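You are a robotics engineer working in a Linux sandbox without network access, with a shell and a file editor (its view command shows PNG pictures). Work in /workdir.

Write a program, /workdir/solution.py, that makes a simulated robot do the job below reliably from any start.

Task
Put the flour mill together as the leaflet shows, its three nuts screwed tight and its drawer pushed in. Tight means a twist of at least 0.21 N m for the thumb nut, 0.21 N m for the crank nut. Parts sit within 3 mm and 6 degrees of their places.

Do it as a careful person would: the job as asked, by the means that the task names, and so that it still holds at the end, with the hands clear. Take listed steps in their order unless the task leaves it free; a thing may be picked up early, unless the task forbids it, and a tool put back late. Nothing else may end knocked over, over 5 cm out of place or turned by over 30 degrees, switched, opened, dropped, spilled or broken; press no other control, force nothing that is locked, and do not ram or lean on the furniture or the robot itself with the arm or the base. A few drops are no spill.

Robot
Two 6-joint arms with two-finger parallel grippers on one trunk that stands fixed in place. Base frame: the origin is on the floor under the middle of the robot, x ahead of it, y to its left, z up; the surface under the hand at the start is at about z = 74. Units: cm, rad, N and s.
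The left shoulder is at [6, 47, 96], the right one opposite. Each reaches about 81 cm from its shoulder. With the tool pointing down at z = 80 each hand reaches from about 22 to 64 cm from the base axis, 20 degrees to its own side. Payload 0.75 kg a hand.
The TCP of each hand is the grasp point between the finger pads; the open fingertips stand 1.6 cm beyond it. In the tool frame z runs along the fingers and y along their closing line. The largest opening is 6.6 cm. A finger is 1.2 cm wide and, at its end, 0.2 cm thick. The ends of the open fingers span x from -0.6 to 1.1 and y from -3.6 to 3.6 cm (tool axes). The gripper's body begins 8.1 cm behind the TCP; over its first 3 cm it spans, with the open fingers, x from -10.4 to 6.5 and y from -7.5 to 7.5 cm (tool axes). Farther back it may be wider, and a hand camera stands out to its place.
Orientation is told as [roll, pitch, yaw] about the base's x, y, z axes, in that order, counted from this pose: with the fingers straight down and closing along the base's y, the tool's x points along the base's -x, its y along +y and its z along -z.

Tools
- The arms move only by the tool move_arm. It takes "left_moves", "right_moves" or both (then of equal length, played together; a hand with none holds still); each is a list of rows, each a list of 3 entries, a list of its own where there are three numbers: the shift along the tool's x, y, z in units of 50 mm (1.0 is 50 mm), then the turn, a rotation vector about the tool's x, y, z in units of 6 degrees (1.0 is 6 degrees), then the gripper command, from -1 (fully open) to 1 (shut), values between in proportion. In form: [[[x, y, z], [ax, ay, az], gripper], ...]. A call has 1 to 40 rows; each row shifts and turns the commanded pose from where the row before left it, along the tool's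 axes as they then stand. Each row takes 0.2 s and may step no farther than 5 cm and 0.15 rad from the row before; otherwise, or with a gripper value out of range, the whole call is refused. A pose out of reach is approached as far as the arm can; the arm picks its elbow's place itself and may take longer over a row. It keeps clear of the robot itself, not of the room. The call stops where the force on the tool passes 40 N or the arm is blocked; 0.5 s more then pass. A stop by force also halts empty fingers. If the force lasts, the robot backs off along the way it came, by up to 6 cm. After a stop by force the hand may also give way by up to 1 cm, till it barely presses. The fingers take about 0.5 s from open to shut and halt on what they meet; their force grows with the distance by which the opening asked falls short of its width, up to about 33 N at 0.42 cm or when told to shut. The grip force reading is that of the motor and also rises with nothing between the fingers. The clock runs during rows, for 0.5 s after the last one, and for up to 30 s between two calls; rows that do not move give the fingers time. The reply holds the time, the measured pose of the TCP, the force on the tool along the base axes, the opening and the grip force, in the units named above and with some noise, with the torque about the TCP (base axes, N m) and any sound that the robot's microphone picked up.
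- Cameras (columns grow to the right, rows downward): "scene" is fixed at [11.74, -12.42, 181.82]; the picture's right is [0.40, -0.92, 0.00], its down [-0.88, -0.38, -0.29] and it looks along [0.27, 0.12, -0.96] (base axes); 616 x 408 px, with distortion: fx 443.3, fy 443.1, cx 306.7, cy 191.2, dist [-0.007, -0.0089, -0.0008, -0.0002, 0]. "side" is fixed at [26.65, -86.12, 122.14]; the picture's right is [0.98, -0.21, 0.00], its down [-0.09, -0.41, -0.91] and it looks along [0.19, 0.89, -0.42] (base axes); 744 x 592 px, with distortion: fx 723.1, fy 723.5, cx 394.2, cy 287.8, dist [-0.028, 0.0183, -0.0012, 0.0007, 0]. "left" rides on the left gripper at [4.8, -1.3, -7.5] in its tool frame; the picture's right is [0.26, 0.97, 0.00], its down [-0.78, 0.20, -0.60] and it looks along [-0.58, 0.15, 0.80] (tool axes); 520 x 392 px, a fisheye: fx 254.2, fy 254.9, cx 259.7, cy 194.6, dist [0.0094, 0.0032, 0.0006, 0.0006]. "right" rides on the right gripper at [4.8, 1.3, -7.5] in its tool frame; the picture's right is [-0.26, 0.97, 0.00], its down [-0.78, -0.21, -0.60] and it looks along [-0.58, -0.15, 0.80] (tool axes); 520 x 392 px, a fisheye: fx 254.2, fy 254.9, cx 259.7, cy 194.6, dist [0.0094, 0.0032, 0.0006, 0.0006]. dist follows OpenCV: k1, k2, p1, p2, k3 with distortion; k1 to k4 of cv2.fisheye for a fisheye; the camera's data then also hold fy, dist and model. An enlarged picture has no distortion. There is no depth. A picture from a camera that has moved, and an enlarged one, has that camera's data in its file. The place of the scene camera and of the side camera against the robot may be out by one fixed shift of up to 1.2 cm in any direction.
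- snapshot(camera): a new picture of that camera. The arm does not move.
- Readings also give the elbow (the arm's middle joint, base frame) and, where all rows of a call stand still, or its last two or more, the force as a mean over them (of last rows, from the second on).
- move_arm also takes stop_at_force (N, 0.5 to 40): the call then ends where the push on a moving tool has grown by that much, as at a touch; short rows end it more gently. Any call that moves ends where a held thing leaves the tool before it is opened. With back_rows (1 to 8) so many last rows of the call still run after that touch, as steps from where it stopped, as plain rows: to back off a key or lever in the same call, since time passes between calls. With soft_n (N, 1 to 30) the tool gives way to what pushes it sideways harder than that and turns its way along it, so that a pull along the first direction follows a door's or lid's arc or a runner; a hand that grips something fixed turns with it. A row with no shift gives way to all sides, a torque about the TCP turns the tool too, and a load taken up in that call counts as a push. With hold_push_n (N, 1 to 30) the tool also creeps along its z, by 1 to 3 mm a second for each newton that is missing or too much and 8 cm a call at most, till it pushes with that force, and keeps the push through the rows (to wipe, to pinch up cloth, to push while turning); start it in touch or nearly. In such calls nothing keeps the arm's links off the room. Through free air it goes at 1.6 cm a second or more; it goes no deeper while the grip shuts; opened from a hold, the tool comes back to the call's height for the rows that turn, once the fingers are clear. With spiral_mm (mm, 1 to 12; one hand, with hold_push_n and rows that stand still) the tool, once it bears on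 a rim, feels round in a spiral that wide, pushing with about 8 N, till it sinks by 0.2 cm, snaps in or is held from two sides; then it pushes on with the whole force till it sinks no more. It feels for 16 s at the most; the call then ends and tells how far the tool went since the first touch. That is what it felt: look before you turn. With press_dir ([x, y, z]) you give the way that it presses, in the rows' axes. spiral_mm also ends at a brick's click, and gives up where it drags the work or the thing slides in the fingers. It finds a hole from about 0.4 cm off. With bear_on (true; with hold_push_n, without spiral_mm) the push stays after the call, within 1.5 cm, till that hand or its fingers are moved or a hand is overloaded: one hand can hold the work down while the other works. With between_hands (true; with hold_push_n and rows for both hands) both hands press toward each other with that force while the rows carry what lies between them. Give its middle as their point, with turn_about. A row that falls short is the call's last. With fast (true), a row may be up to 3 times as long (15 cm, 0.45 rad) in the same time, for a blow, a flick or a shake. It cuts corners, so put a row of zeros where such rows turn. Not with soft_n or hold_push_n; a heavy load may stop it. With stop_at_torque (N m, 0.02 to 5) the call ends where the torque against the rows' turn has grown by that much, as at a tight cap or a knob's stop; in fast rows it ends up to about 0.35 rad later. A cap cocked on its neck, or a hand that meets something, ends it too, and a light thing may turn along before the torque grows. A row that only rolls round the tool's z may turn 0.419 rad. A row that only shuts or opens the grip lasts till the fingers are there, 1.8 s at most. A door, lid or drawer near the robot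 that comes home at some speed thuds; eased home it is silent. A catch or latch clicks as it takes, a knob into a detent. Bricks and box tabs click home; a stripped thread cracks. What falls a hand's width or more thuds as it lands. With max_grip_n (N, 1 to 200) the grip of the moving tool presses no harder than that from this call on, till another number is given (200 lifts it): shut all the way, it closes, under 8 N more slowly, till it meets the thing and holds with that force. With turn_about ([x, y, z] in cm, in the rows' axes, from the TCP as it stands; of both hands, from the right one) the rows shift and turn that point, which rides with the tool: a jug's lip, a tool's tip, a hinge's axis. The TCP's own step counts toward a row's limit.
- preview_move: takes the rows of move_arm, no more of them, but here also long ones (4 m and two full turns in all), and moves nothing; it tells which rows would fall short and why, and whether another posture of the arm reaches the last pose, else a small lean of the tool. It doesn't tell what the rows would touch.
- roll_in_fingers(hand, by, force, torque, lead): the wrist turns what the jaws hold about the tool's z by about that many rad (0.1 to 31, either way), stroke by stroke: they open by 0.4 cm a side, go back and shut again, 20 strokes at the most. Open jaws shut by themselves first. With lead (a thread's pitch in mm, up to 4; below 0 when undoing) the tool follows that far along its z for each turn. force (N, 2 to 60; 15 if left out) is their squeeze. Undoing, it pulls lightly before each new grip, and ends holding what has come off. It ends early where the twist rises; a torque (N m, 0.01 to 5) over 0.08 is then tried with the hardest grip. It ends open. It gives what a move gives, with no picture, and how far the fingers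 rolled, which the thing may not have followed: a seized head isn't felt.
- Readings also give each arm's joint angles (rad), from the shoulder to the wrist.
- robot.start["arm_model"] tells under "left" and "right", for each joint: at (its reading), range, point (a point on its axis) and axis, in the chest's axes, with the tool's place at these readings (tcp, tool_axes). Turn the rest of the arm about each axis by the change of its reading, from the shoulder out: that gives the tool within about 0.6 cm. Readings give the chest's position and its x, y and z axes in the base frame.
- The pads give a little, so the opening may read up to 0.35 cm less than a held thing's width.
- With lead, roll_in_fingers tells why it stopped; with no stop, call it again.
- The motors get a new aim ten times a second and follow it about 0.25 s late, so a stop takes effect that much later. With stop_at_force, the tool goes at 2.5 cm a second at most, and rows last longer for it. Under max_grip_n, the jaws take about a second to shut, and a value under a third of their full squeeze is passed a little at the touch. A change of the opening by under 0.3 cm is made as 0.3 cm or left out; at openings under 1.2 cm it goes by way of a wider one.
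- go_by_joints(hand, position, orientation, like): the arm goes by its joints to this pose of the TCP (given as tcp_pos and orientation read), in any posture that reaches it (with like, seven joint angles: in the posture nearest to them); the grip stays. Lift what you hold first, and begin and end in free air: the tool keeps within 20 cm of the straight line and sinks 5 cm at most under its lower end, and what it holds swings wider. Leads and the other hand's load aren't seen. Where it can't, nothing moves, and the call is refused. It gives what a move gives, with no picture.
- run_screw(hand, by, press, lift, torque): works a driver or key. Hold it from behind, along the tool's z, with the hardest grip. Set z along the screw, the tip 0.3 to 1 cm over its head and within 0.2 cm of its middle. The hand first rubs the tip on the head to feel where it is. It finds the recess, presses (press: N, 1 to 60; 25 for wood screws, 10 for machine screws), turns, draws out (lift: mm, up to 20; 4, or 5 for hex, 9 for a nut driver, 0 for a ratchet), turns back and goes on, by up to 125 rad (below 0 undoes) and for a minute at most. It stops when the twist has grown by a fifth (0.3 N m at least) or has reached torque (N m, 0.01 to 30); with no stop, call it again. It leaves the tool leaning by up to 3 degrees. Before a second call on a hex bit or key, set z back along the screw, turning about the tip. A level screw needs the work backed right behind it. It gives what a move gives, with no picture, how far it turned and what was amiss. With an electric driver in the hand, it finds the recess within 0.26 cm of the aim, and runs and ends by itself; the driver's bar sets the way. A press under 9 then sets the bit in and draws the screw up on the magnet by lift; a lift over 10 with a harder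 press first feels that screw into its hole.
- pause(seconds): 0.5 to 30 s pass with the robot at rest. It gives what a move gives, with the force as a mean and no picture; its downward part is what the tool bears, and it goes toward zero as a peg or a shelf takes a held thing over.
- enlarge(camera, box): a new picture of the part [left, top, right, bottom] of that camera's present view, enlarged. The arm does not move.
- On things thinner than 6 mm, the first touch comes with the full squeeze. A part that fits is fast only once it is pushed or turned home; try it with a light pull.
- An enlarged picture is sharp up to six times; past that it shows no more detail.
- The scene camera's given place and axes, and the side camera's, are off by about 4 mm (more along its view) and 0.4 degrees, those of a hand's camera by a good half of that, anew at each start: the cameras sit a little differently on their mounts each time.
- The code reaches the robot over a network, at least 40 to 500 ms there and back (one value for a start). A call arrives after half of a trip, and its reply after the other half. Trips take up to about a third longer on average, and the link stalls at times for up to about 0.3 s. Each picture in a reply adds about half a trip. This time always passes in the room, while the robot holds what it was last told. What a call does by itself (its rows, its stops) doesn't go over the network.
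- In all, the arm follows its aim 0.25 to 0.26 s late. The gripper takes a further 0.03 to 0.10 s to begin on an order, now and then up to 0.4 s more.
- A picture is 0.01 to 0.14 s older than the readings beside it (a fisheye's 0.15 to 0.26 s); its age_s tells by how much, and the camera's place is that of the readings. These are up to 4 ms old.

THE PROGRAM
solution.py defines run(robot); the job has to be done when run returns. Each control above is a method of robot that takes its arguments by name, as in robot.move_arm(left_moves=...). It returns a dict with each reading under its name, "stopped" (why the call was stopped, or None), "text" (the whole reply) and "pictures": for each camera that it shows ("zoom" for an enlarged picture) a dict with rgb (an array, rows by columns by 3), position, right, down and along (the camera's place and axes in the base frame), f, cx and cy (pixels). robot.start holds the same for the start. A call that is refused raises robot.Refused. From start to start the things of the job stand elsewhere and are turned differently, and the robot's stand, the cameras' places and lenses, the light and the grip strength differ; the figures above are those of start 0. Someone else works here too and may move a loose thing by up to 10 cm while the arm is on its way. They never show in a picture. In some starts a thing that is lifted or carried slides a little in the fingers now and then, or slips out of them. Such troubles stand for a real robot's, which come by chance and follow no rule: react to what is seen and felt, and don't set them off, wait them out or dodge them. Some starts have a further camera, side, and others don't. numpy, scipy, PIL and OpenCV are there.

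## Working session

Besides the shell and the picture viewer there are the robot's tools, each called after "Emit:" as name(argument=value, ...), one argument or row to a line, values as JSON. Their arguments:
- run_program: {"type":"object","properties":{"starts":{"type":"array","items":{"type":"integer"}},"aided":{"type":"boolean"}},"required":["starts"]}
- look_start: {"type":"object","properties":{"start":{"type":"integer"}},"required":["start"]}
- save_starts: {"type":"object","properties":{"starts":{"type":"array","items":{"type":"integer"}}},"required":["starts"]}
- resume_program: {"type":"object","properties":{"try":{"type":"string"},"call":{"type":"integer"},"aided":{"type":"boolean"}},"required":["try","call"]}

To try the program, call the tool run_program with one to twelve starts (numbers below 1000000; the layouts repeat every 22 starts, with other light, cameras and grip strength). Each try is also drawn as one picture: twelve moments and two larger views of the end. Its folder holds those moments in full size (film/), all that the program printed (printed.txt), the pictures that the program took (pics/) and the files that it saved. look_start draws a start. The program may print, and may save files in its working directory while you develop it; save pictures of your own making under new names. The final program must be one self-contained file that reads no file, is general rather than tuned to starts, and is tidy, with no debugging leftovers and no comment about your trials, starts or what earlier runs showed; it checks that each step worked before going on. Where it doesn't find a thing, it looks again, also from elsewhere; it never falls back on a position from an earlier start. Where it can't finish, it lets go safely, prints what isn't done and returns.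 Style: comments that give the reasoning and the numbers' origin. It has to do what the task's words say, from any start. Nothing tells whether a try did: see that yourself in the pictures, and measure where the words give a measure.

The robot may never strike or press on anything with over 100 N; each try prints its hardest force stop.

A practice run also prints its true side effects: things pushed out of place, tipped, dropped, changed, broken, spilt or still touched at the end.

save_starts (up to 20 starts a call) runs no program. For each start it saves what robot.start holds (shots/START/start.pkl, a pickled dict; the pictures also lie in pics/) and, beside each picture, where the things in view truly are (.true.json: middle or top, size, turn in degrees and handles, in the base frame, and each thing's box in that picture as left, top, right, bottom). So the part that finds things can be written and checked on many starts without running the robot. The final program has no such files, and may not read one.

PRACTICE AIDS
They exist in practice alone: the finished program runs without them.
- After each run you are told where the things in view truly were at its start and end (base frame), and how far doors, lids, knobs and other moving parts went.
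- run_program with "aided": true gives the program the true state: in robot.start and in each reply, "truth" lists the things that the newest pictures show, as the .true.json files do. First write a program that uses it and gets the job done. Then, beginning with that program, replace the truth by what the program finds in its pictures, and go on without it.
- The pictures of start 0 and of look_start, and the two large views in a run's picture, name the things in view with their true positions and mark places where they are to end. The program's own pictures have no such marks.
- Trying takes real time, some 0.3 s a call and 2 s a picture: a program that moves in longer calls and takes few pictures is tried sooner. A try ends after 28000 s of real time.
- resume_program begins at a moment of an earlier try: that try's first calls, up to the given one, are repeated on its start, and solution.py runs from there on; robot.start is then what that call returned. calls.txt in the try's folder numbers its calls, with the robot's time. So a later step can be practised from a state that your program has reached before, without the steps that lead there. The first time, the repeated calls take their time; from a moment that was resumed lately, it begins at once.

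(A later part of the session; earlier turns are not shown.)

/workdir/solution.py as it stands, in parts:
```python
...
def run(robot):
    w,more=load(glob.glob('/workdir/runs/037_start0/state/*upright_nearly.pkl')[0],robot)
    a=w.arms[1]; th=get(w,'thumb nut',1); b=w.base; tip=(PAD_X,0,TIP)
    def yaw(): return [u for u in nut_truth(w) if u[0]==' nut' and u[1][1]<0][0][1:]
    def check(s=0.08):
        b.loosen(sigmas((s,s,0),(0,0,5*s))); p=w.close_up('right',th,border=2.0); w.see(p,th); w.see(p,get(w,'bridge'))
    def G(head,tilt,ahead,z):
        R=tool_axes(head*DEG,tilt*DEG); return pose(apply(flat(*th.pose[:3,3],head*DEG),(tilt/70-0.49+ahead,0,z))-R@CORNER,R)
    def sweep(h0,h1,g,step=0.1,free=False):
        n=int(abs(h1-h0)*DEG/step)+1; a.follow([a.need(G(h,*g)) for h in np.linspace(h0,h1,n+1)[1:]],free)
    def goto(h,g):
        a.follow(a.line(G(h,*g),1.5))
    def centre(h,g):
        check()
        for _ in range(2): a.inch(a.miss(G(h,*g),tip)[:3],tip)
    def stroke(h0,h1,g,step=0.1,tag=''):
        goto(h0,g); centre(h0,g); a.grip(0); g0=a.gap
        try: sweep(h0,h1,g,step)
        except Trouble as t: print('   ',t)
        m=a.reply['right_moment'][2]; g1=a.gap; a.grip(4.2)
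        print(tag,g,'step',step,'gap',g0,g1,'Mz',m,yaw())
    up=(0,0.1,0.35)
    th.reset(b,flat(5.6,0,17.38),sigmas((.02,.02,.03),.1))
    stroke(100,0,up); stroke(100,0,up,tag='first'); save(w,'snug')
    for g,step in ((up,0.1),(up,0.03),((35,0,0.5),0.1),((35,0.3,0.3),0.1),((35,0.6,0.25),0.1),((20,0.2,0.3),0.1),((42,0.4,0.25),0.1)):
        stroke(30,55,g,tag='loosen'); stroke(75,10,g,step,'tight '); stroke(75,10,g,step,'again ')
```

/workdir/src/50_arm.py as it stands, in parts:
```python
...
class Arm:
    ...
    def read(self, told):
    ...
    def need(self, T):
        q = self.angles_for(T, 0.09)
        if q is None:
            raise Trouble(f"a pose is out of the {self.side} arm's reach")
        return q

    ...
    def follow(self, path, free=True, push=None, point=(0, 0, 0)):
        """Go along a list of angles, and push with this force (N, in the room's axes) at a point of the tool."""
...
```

Emit:
resume_program(
  try="037_start0",
  call=713,
  aided=true,
)

```text
start 0: the program crashed; ended at 948 s after 0 calls; force stops 0; side effects: none; picture: runs/038_start0/film.png
truly, at the start (base frame, cm): flour mill base middle [46.5, -2.0, 83.5], turned -92.0 degrees; flour drawer middle [38.0, -36.5, 76.2], turned 87.0 degrees; bushing middle [46.3, 39.1, 76.9], turned -93.0 degrees; bushing middle [46.0, 33.1, 76.9], turned -93.0 degrees; spindle middle [52.5, 22.8, 82.1], turned -93.0 degrees; cone burr middle [45.1, 25.7, 77.6], turned -93.0 degrees; burr housing middle [29.4, -10.7, 76.3], turned -30.0 degrees; hopper middle [39.7, -24.7, 76.6], turned -153.0 degrees; spacer middle [53.8, 38.8, 80.4], turned -93.0 degrees; spacer middle [53.5, 32.8, 80.4], turned -93.0 degrees; bridge bar middle [38.5, 33.5, 77.2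], turned -93.0 degrees; crank middle [48.8, -26.3, 76.9], turned 87.0 degrees; thumb nut middle [34.8, 11.6, 74.7], turned 65.0 degrees; thumb nut middle [30.4, 1.7, 74.7], turned -32.0 degrees; crank nut middle [38.4, 21.5, 77.3], turned 87.0 degrees; mill parts board middle [45.9, 30.1, 76.0], turned -93.0 degrees
truly, at the end (base frame, cm): flour mill base middle [47.2, -2.8, 83.5], turned -90.0 degrees; flour drawer middle [38.0, -36.5, 76.2], turned 87.0 degrees; bushing middle [47.2, -2.9, 91.3], turned 132.0 degrees; spindle middle [47.2, -2.9, 87.6], turned 180.0 degrees; cone burr middle [47.2, -2.9, 83.8], turned 180.0 degrees; burr housing middle [47.2, -2.8, 83.1], turned 90.0 degrees; hopper middle [47.2, -2.9, 87.4], turned -91.0 degrees; spacer middle [47.2, 2.8, 86.0], turned 177.0 degrees; spacer middle [47.1, -8.4, 86.0], turned -177.0 degrees; bridge bar middle [47.1, -2.8, 90.9], turned 90.0 degrees; crank middle [48.8, -26.3, 76.9], turned 87.0 degrees; thumb nut middle [47.2, 2.8, 92.2], turned 1.0 degrees; thumb nut middle [47.2, -8.4, 92.2], turned -135.0 degrees; crank nut middle [38.4, 21.5, 77.3], turned 87.0 degrees; flour mill leaflet middle [64.9, -21.7, 87.3], turned -89.0 degrees; mill parts board middle [45.9, 30.2, 76.0], turned -93.0 degrees
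Traceback (most recent call last):
  File "solution.py", line 26, in run
    stroke(100,0,up); stroke(100,0,up,tag='first'); save(w,'snug')
    ~~~~~~^^^^^^^^^^
  File "solution.py", line 19, in stroke
    goto(h0,g); centre(h0,g); a.grip(0); g0=a.gap
    ~~~~^^^^^^
  File "solution.py", line 14, in goto
    a.follow(a.line(G(h,*g),1.5))
             ~~~~~~^^^^^^^^^^^^^
  File "/workdir/src/50_arm.py", line 247, in line
    return [self.need(between(start, goal, k / n)) for k in range(1, n + 1)]
            ~~~~~~~~~^^^^^^^^^^^^^^^^^^^^^^^^^^^^^
  File "/workdir/src/50_arm.py", line 175, in need
    raise Trouble(f"a pose is out of the {self.side} arm's reach")
lib.Trouble: a pose is out of the right arm's reach
```

```bash
cd /workdir; grep -v '   fit' runs/038_start0/printed.txt | cut -c1-200 | tail -36
```

```text
Traceback (most recent call last):
  File "solution.py", line 26, in run
    stroke(100,0,up); stroke(100,0,up,tag='first'); save(w,'snug')
    ~~~~~~^^^^^^^^^^
  File "solution.py", line 19, in stroke
    goto(h0,g); centre(h0,g); a.grip(0); g0=a.gap
    ~~~~^^^^^^
  File "solution.py", line 14, in goto
    a.follow(a.line(G(h,*g),1.5))
             ~~~~~~^^^^^^^^^^^^^
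  File "/workdir/src/50_arm.py", line 247, in line
    return [self.need(between(start, goal, k / n)) for k in range(1, n + 1)]
            ~~~~~~~~~^^^^^^^^^^^^^^^^^^^^^^^^^^^^^
  File "/workdir/src/50_arm.py", line 175, in need
    raise Trouble(f"a pose is out of the {self.side} arm's reach")
lib.Trouble: a pose is out of the right arm's reach
```

```bash
cd /workdir; python3 - <<'E'
s=open('solution.py').read()
s=s.replace("up=(0,0.1,0.35)","up=(10,0.1,0.35); a.follow([a.need(G(75,*up))*k+a.q*(1-k) for k in np.linspace(0,1,21)[1:]])").replace("stroke(100,0,up); stroke(100,0,up,tag='first')","stroke(75,10,up); stroke(75,10,up); stroke(75,10,up); stroke(75,10,up,tag='first')")
open('solution.py','w').write(s)
E
```

```text
(no output)
```

Emit:
resume_program(
  try="037_start0",
  call=713,
  aided=true,
)

```text
start 0: the program ran to its end; ended at 1235 s after 228 calls; force stops 0; side effects: none; picture: runs/039_start0/film.png
truly, at the start (base frame, cm): flour mill base middle [46.5, -2.0, 83.5], turned -92.0 degrees; flour drawer middle [38.0, -36.5, 76.2], turned 87.0 degrees; bushing middle [46.3, 39.1, 76.9], turned -93.0 degrees; bushing middle [46.0, 33.1, 76.9], turned -93.0 degrees; spindle middle [52.5, 22.8, 82.1], turned -93.0 degrees; cone burr middle [45.1, 25.7, 77.6], turned -93.0 degrees; burr housing middle [29.4, -10.7, 76.3], turned -30.0 degrees; hopper middle [39.7, -24.7, 76.6], turned -153.0 degrees; spacer middle [53.8, 38.8, 80.4], turned -93.0 degrees; spacer middle [53.5, 32.8, 80.4], turned -93.0 degrees; bridge bar middle [38.5, 33.5, 77.2], turned -93.0 degrees; crank middle [48.8, -26.3, 76.9], turned 87.0 degrees; thumb nut middle [34.8, 11.6, 74.7], turned 65.0 degrees; thumb nut middle [30.4, 1.7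, 74.7], turned -32.0 degrees; crank nut middle [38.4, 21.5, 77.3], turned 87.0 degrees; mill parts board middle [45.9, 30.1, 76.0], turned -93.0 degrees
truly, at the end (base frame, cm): flour mill base middle [47.0, -6.3, 83.5], turned -115.0 degrees; flour drawer middle [38.0, -36.5, 76.2], turned 87.0 degrees; bushing middle [47.1, -6.4, 91.3], turned 110.0 degrees; spindle middle [47.1, -6.4, 87.6], turned 155.0 degrees; cone burr middle [47.1, -6.4, 83.8], turned 155.0 degrees; burr housing middle [47.1, -6.4, 83.1], turned 65.0 degrees; hopper middle [47.1, -6.4, 87.3], turned -117.0 degrees; spacer middle [49.4, -1.3, 86.0], turned 153.0 degrees; spacer middle [44.6, -11.4, 86.0], turned 158.0 degrees; bridge bar middle [47.0, -6.4, 90.9], turned 65.0 degrees; crank middle [48.8, -26.3, 76.9], turned 87.0 degrees; thumb nut middle [49.4, -1.3, 92.2], turned -24.0 degrees; thumb nut middle [44.7, -11.4, 92.1], turned -38.0 degrees; crank nut middle [38.4, 21.5, 77.3], turned 87.0 degrees; flour mill leaflet middle [65.4, -23.4, 87.3], turned -90.0 degrees; mill parts board middle [45.9, 30.2, 76.0], turned -93.0 degrees
s
   fit 861 bridge    ri f 524 sup 0.76 odd 2.6 n  175 d [ 0.2  0.6 -0.2  0.1 -0.2 -0.5] 0.05s
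loosen (35, 0.6, 0.25) step 0.1 gap 2.57 2.51 Mz -0.37 ([46.4, -9.5, 92.1], -20.0)
   fit 870 thumb nut ri f 548 sup 0.70 odd 1.1 n  218 d [ 0.7 -0.3 -0.1  0.   0.1 -0. ] 0.12s
   fit 870 bridge    ri f 548 sup 0.73 odd 0.9 n  215 d [ 0.   0.1 -0.  -0.1 -0.1 -0.2] 0.06s
    the right arm was stopped: None
tight  (35, 0.6, 0.25) step 0.1 gap 2.57 0.0 Mz 0.13 ([46.2, -10.0, 92.1], -26.0)
   fit 880 thumb nut ri f 549 sup 0.73 odd 4.6 n  237 d [ 5.4 -1.2 -0.1  0.   0.1 -0.1] 0.13s
   fit 880 bridge    ri f 549 sup 0.30 odd 2.8 n  219 d [-0.1  0.2  0.1 -0.3  0.  -0.4] 0.06s
    the right arm was stopped: stopped (right hand): the held thing left the tool; the commanded pose is now the measured one
again  (35, 0.6, 0.25) step 0.1 gap 2.57 0.0 Mz 0.04 ([46.0, -10.4, 92.1], -31.0)
   fit 890 thumb nut ri f 557 sup 0.69 odd 5.6 n  266 d [ 6.7 -2.2 -0.2  0.  -0.  -0.3] 0.12s
   fit 890 bridge    ri f 557 sup 0.14 odd 1.2 n  186 d [-0.   0.5  0.  -0.   0.1 -0.6] 0.06s
loosen (20, 0.2, 0.3) step 0.1 gap 2.57 2.64 Mz -0.44 ([45.9, -10.4, 92.1], -30.0)
   fit 899 thumb nut ri f 595 sup 0.68 odd 2.2 n  261 d [ 2.1 -1.4  0.1  0.   0.1 -0.1] 0.08s
   fit 899 bridge    ri f 595 sup 0.15 odd 2.7 n  252 d [-0.1  1.4 -0.1 -0.1  0.1 -1.5] 0.05s
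tight  (20, 0.2, 0.3) step 0.1 gap 2.57 1.78 Mz 0.09 ([49.5, -0.2, 92.2], -19.0)
   fit 908 thumb nut ri f 589 sup 0.67 odd 3.9 n  275 d [ 4.  -2.9  0.1  0.   0.1 -0.4] 0.10s
   fit 908 bridge    ri f 589 sup 0.15 odd 1.3 n  244 d [-0.  -0.7  0.  -0.1  0.   0.6] 0.13s
again  (20, 0.2, 0.3) step 0.1 gap 2.54 1.82 Mz 0.06 ([49.5, -0.7, 92.2], -21.0)
   fit 917 thumb nut ri f 564 sup 0.66 odd 5.1 n  234 d [ 5.  -4.2 -0.1  0.1  0.  -0.5] 0.12s
   fit 917 bridge    ri f 564 sup 0.11 odd 1.1 n  166 d [-0.1  0.7  0.   0.   0.  -0.7] 0.05s
loosen (42, 0.4, 0.25) step 0.1 gap 2.51 2.48 Mz -0.22 ([49.4, -0.7, 92.2], -21.0)
   fit 926 thumb nut ri f 567 sup 0.61 odd 2.4 n  223 d [ 2.1 -2.  -0.5 -0.   0.1 -0.2] 0.08s
   fit 926 bridge    ri f 567 sup 0.19 odd 0.9 n  194 d [ 0.1 -0.6  0.  -0.1 -0.   0.6] 0.11s
tight  (42, 0.4, 0.25) step 0.1 gap 2.51 1.75 Mz 0.04 ([49.4, -1.0, 92.2], -22.0)
   fit 935 thumb nut ri f 563 sup 0.65 odd 2.8 n  225 d [ 2.7 -2.1 -0.2  0.   0.1 -0.2] 0.07s
   fit 935 bridge    ri f 563 sup 0.19 odd 0.8 n  200 d [-0.1 -0.6 -0.   0.   0.   0.6] 0.10s
again  (42, 0.4, 0.25) step 0.1 gap 2.51 2.21 Mz 0.2 ([49.4, -1.3, 92.2], -24.0)
```

```bash
cd /workdir; grep -v '   fit' runs/039_start0/printed.txt | cut -c1-200 | tail -36
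```

```text
 (10, 0.1, 0.35) step 0.1 gap 2.71 2.71 Mz 0.07 ([47.2, -8.4, 92.2], 148.0)
 (10, 0.1, 0.35) step 0.1 gap 2.51 2.51 Mz 0.1 ([47.2, -8.4, 92.2], 79.0)
 (10, 0.1, 0.35) step 0.1 gap 2.71 2.67 Mz 0.12 ([47.2, -8.4, 92.1], 20.0)
first (10, 0.1, 0.35) step 0.1 gap 2.64 2.54 Mz 0.6 ([47.2, -8.4, 92.1], -5.0)
== saved 750 snug clock 999.0
loosen (10, 0.1, 0.35) step 0.1 gap 2.67 2.61 Mz 0.03 ([47.2, -8.4, 92.1], -5.0)
tight  (10, 0.1, 0.35) step 0.1 gap 2.64 2.41 Mz 0.12 ([46.9, -8.7, 92.1], -10.0)
again  (10, 0.1, 0.35) step 0.1 gap 2.71 2.51 Mz 0.37 ([46.9, -8.7, 92.1], -11.0)
loosen (10, 0.1, 0.35) step 0.1 gap 2.67 2.51 Mz -0.14 ([46.9, -8.7, 92.1], -11.0)
tight  (10, 0.1, 0.35) step 0.03 gap 2.67 2.48 Mz 0.4 ([46.8, -8.9, 92.1], -13.0)
again  (10, 0.1, 0.35) step 0.03 gap 2.71 2.44 Mz 0.43 ([46.7, -9.0, 92.1], -16.0)
loosen (35, 0, 0.5) step 0.1 gap 2.71 2.51 Mz -0.42 ([46.7, -9.0, 92.1], -16.0)
tight  (35, 0, 0.5) step 0.1 gap 2.71 2.48 Mz 0.43 ([46.6, -9.2, 92.1], -18.0)
again  (35, 0, 0.5) step 0.1 gap 2.71 2.48 Mz 0.39 ([46.5, -9.3, 92.1], -19.0)
loosen (35, 0.3, 0.3) step 0.1 gap 2.67 2.51 Mz -0.41 ([46.5, -9.3, 92.1], -19.0)
tight  (35, 0.3, 0.3) step 0.1 gap 2.67 2.41 Mz 0.31 ([46.5, -9.4, 92.1], -20.0)
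again  (35, 0.3, 0.3) step 0.1 gap 2.67 2.41 Mz 0.36 ([46.4, -9.5, 92.1], -21.0)
loosen (35, 0.6, 0.25) step 0.1 gap 2.57 2.51 Mz -0.37 ([46.4, -9.5, 92.1], -20.0)
    the right arm was stopped: None
tight  (35, 0.6, 0.25) step 0.1 gap 2.57 0.0 Mz 0.13 ([46.2, -10.0, 92.1], -26.0)
    the right arm was stopped: stopped (right hand): the held thing left the tool; the commanded pose is now the measured one
again  (35, 0.6, 0.25) step 0.1 gap 2.57 0.0 Mz 0.04 ([46.0, -10.4, 92.1], -31.0)
loosen (20, 0.2, 0.3) step 0.1 gap 2.57 2.64 Mz -0.44 ([45.9, -10.4, 92.1], -30.0)
tight  (20, 0.2, 0.3) step 0.1 gap 2.57 1.78 Mz 0.09 ([49.5, -0.2, 92.2], -19.0)
again  (20, 0.2, 0.3) step 0.1 gap 2.54 1.82 Mz 0.06 ([49.5, -0.7, 92.2], -21.0)
loosen (42, 0.4, 0.25) step 0.1 gap 2.51 2.48 Mz -0.22 ([49.4, -0.7, 92.2], -21.0)
tight  (42, 0.4, 0.25) step 0.1 gap 2.51 1.75 Mz 0.04 ([49.4, -1.0, 92.2], -22.0)
again  (42, 0.4, 0.25) step 0.1 gap 2.51 2.21 Mz 0.2 ([49.4, -1.3, 92.2], -24.0)
```

```bash
cd /workdir; wc -l src/*.py dev/*.py solution.py; cat src/10_math.py src/40_shapes.py
```

```text
   134 src/10_math.py
   109 src/20_mesh.py
   188 src/30_vision.py
   149 src/40_shapes.py
    81 src/45_belief.py
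   287 src/50_arm.py
   206 src/60_world.py
   107 src/70_paths.py
   107 src/75_parts.py
   164 src/80_hands.py
    47 src/85_nuts.py
     7 dev/an1.py
     9 dev/an2.py
     9 dev/an3.py
    14 dev/an4.py
    11 dev/an5.py
    10 dev/an6.py
    89 dev/cad.py
    75 dev/finger.py
    56 dev/fitcad.py
    51 dev/hid.py
    29 dev/hid2.py
    85 dev/kin0.py
    16 dev/layouts.py
    65 dev/lib.py
    13 dev/meas.py
    11 dev/mont.py
    12 dev/ov1.py
    12 dev/ovm.py
    51 dev/refit.py
    74 dev/rig.py
    60 dev/test_insert1.py
     8 dev/wm.py
    28 solution.py
  2374 total
import collections
import functools
import itertools
import math

import cv2
import numpy as np
from scipy.spatial import ConvexHull, cKDTree

# ---------------------------------------------------------------------------
# Poses: 4 x 4 matrices, in cm and rad
# ---------------------------------------------------------------------------

DEG = math.pi / 180
UP = np.array([0.0, 0.0, 1.0])
FINGERS_DOWN = np.diag([-1.0, 1.0, -1.0])  # the tool's axes at roll = pitch = yaw = 0
TABLE = 74.0                               # the table top's height, from the task


def norm(v):
    return float(np.linalg.norm(v))


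def unit(v):
    v = np.asarray(v, float)
    return v / np.maximum(np.linalg.norm(v, axis=-1, keepdims=True), 1e-12)


def wrap(angle, period=2 * math.pi):
    return (angle + period / 2) % period - period / 2


def rot(vector):
    return cv2.Rodrigues(np.asarray(vector, float))[0]


def rot_vector(R):
    sine = np.array([R[2, 1] - R[1, 2], R[0, 2] - R[2, 0], R[1, 0] - R[0, 1]]) / 2
    cosine = (R[0, 0] + R[1, 1] + R[2, 2] - 1) / 2
    if cosine < -0.9:
        return cv2.Rodrigues(np.ascontiguousarray(R[:3, :3]))[0].ravel()
    size = norm(sine)
    return sine if size < 1e-9 else sine * (math.atan2(size, cosine) / size)


def pose(place=(0, 0, 0), R=None):
    T = np.eye(4)
    T[:3, 3] = place
    if R is not None:
        T[:3, :3] = R
    return T


def flat(x, y, z, yaw=0.0):
    """The pose of something that stands upright."""
    return pose((x, y, z), rot((0, 0, yaw)))


def inverse(T):
    return pose(-T[:3, :3].T @ T[:3, 3], T[:3, :3].T)


def twist(six):
    """Shift and rotation vector as a pose."""
    return pose(six[:3], rot(six[3:]))


def untwist(T):
    return np.concatenate([T[:3, 3], rot_vector(T)])


def apply(T, points):
    return np.asarray(points, float) @ T[:3, :3].T + T[:3, 3]


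def shifted(T, by):
    return pose(T[:3, 3] + by, T[:3, :3])


def between(A, B, share):
    """The pose that lies this share of the straight way from A to B."""
    turn = rot_vector(A[:3, :3].T @ B[:3, :3])
    return pose(A[:3, 3] + share * (B[:3, 3] - A[:3, 3]), A[:3, :3] @ rot(share * turn))


def yaw_of(T):
    return math.atan2(T[1, 0] - T[0, 1], T[0, 0] + T[1, 1])


def lean_of(T):
    return math.acos(min(1.0, max(-1.0, T[2, 2])))


def tool_axes(heading, tilt, roll=0.0):
    """Fingers down, then swung out by `tilt` toward `heading`; they close level."""
    return rot((0, 0, heading)) @ rot((0, -tilt, 0)) @ FINGERS_DOWN @ rot((0, 0, roll))


def from_rpy(rpy):
    return rot((0, 0, rpy[2])) @ rot((0, rpy[1], 0)) @ rot((rpy[0], 0, 0)) @ FINGERS_DOWN


def to_rpy(R):
    R = R[:3, :3] @ FINGERS_DOWN
    return [math.atan2(R[2, 1], R[2, 2]), -math.asin(min(1.0, max(-1.0, R[2, 0]))),
            math.atan2(R[1, 0], R[0, 0])]



def adjoint(T):
    """Takes a twist in a child's axes to its parent's, T being the child's pose there."""
    (x, y, z), R = T[:3, 3], T[:3, :3]
    A = np.zeros((6, 6))
    A[:3, :3] = A[3:, 3:] = R
    A[:3, 3:] = np.array([[0, -z, y], [z, 0, -x], [-y, x, 0]]) @ R
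    return A


def spun(T, angle):
    """The pose turned about its own z."""
    return T @ flat(0, 0, 0, angle)


def raised(T, by):
    return shifted(T, by * UP)


def sigmas(shift, turn):
    """Six standard deviations; each half is given as one number or three, the turns in degrees."""
    return np.concatenate([np.broadcast_to(shift, 3), np.broadcast_to(turn, 3) * DEG])


class Trouble(Exception):
    """A step cannot go on as it was planned."""
# ---------------------------------------------------------------------------
# Shapes. The sizes (cm) were measured in enlarged pictures of the kit and of
# the hand. A part's origin is on its axis, at its foot.
# ---------------------------------------------------------------------------

STUD_X, STUD_TOP, PLATE_TOP = 5.6, 19.0, 6.8
CRANK_ARM = 9.55


def base_mesh():
    """The studs stand on the x axis; the drawer's opening faces -y."""
    mesh = Mesh().prism(rectangle(17, 12.4, 0.4), 0, 1.2, bevel=0.12, creases=False)
    mesh.prism(rectangle(15, 11.2, 0.4), 5.8, PLATE_TOP)
    mesh.prism(rectangle(6.1, 0.8, y=4.8), 1.2, 5.8, edges=False)
    for side in (-1, 1):
        mesh.prism(rectangle(3.96, 10.4, x=side * 5.02), 1.2, 5.8)
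        mesh.lathe([(0.3, PLATE_TOP), (0.3, STUD_TOP - 0.2), (0.17, STUD_TOP), (0, STUD_TOP)],
                   side * STUD_X, n=20, creases=False)
        mesh.mark(rectangle(1.75, 0.6, y=side * 1.78), PLATE_TOP)
    return mesh.mark(circle(0.83), PLATE_TOP)


def bushing_mesh():
    return Mesh().lathe([(0.53, 0), (0.745, 0), (0.8, 0.055), (0.8, 1.05), (1.3, 1.05), (1.3, 1.82),
                         (1.22, 1.9), (0.61, 1.9), (0.53, 1.82), (0.53, 0)])


def spindle_mesh():
    mesh = Mesh().lathe([(0, 0), (0.4, 0), (0.5, 0.1), (0.5, 1.8), (1.0, 1.8), (1.0, 2.37), (0, 2.37)], n=24)
    mesh.prism(rectangle(1.1, 1.1), 2.37, 4.8)
    mesh.lathe([(0.495, 4.8), (0.495, 12.6), (0, 12.6)], n=24)
    mesh.prism(rectangle(0.62, 0.62), 12.6, 14.37)
    return mesh.lathe([(0.29, 14.37), (0.29, 15.3), (0.17, 15.5), (0, 15.5)], n=20, creases=False)


def burr_mesh():
    """The cone's flutes are smoothed over."""
    mesh = Mesh().lathe([(0.7, 0), (1.97, 0), (2.08, 0.4), (1.48, 1.93), (1.2, 2.15)], creases=False)
    return mesh.lathe([(1.21, 2.15), (1.2, 2.15), (1.2, 3.2), (0.7, 3.2)]).mark(rectangle(1.165, 1.165), 3.2)


def housing_mesh():
    middle, end = 2.72, 1.15
    a = math.acos((middle - end) / STUD_X)
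    arcs = [(STUD_X, end, np.linspace(-a, a, 9)), (0, middle, np.linspace(a, math.pi - a, 5))]
    half = np.concatenate([np.c_[x + r * np.cos(t), r * np.sin(t)] for x, r, t in arcs])
    flange = np.concatenate([half, -half])
    bore = 2.25 * unit(flange)
    mesh = Mesh().loft([at_height(*level) for level in ((bore, 0), (flange, 0), (flange, 0.76), (bore, 0.76))])
    mesh.lathe([(2.9, 0.76), (2.9, 4.6), (2.28, 4.6), (2.28, 0)], n=40)
    for side in (-1, 1):
        mesh.mark(circle(0.37, side * STUD_X, n=20), 0.76)
    return mesh


def hopper_mesh():
    return Mesh().lathe([(1.85, 0), (2.2, 0), (2.2, 0.68), (2.68, 0.68), (2.68, 2.3), (4.4, 4.7), (4.4, 5.3),
                         (4.15, 5.3), (4.15, 4.8), (1.85, 1.7), (1.85, 0)], n=48)


def spacer_mesh():
    return Mesh().lathe([(0.35, 0), (0.8, 0), (0.8, 8.8), (0.35, 8.8), (0.35, 0)], n=24)


def bridge_mesh():
    mesh = Mesh().prism(rectangle(13.8, 3, 0.5), 0, 1)
    for x, r in ((-STUD_X, 0.355), (0, 0.83), (STUD_X, 0.355)):
        mesh.mark(circle(r, x, n=24), 1)
    return mesh


def crank_mesh():
    """The hub is at the origin, the knob on the x axis."""
    mesh = Mesh().lathe([(0, 0), (1.08, 0), (1.08, 1.8), (0, 1.8)]).mark(rectangle(0.72, 0.72), 1.8)
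    mesh.prism(rectangle(CRANK_ARM - 1.2, 1.3, x=CRANK_ARM / 2 + 0.1), 1.15, 1.69)
    mesh.lathe([(0, 0), (0.875, 0), (0.875, 1.8), (0, 1.8)], CRANK_ARM, n=24)
    return mesh.lathe([(0.65, 1.8), (0.93, 3.04), (1.3, 4.03), (1.3, 5.14), (1.09, 5.41), (0.65, 5.8), (0, 5.8)],
                      CRANK_ARM, n=24, creases=False)


def thumb_nut_mesh():
    return Mesh().lathe([(0.33, 0), (0.77, 0), (0.77, 0.5), (1.4, 0.5), (1.4, 1.42), (1.32, 1.5),
                         (0.41, 1.5), (0.33, 1.42), (0.33, 0)])


def crank_nut_mesh():
    a = np.arange(48) * 2 * math.pi / 48
    star = (1.5 - 0.058 * (1 - np.cos(8 * a)))[:, None] * np.c_[np.cos(a), np.sin(a)]
    mesh = Mesh().lathe([(0, 0), (0.885, 0), (0.885, 1.38)])
    return mesh.loft([at_height(star * k, z) for k, z in
                      ((0, 1.38), (1, 1.38), (1, 2.4), (0.92, 2.52), (0.35, 2.7), (0, 2.7))], creases=False)


def drawer_mesh():
    """The knob points along -y; the origin is under the middle of the whole length."""
    outer, inner = rectangle(5.8, 9.09, y=1.505), rectangle(4.86, 8.62, y=1.27)
    mesh = Mesh().loft([at_height(*level) for level in
                        ((0 * outer, 0), (outer, 0), (outer, 4.19), (inner, 4.19), (inner, 0.49), (0 * inner, 0.49))])
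    mesh.prism(rectangle(6.8, 0.77, y=-3.425), 0, 4.4)
    return mesh.lathe([(0.48, 0), (0.48, 0.9), (1.0, 1.17), (1.0, 2.22), (0, 2.22)], n=24,
                      place=pose((0, -3.81, 2.4), rot((math.pi / 2, 0, 0))))


def board_mesh():
    return Mesh().prism(rectangle(25, 22, 0.4), 0, 2.0, bevel=0.1, creases=False)


# A finger's cross sections: z, least x, greatest x, and its back's distance from half the gap.
FINGER = [(-8.1, -1.86, 1.98, 2.58), (-6.0, -1.82, 1.95, 2.56), (-5.75, -2.35, 2.42, 2.56),
          (-5.3, -2.58, 2.69, 2.65), (-4.8, -2.42, 2.76, 2.56), (-4.0, -2.13, 2.01, 2.42),
          (-3.0, -1.77, 1.75, 2.19), (-2.0, -1.415, 1.554, 1.748), (1.554, -0.133, 0.847, 0.185)]
TIP, PAD_X, WIDEST = 1.554, 0.33, 6.6
CORNER = (0.847, 0, TIP)           # the corner of the fingertips that is lowest when the hand is tilted


@functools.lru_cache(40)
def finger_mesh(gap, edges_from=-9.0):
    """Both fingers. Their inner faces fall back by 1 in 10 from the tips and have a three-cornered window."""
    mesh = Mesh()
    for side in (1, -1):
        def face(z):
            return side * (gap / 2 - 0.01 + 0.1 * (TIP - max(z, -6.0)))
        rings = []
        for z, a, b, back in FINGER:
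            low, high = sorted((face(z), side * (gap / 2 + back)))
            rings.append(at_height(np.array([(b, high), (a, high), (a, low), (b, low)]), z))
        mesh.loft([0 * rings[0] + rings[0].mean(0)] + rings + [0 * rings[-1] + rings[-1].mean(0)], creases=False)
        mesh.lines([(0.236, face(-0.19), -0.19)] * 2, [(-0.408, face(-2), -2), (0.579, face(-2), -2)], (0, -side, 0))
    keep = mesh.edges[:, :2, 2].min(1) > edges_from
    mesh.edges, mesh.crease = mesh.edges[keep], mesh.crease[keep]
    return mesh


@functools.lru_cache(40)
def finger_cloud(gap):
    return finger_mesh(gap).cloud(0.45)


def block(xs, ys, zs):
    return [(x, y, z) for x in xs for y in ys for z in zs]


def palm_mesh(camera_y):
    """The rail, the motor, the camera on its stick and the bracket opposite it."""
    return (Mesh().hull(block((-2.6, 2.9), (-7.5, 7.5), (-11, -8.1)))
            .hull(block((-3, 2.5), (-2.6, 2.6), (-20, -11)))
            .hull(block((4.4, 6.6), (camera_y - 1.2, camera_y + 1.2), (-9.3, -6.7)))
            .hull(block((2.9, 4.4), (camera_y - 0.5, camera_y + 0.5), (-9.3, -8.1)))
            .hull(block((-10.6, -6), (-2.4, 2.4), (-14, -8.9)) + block((-3,), (-1.5, 1.5), (-13, -11))))
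```

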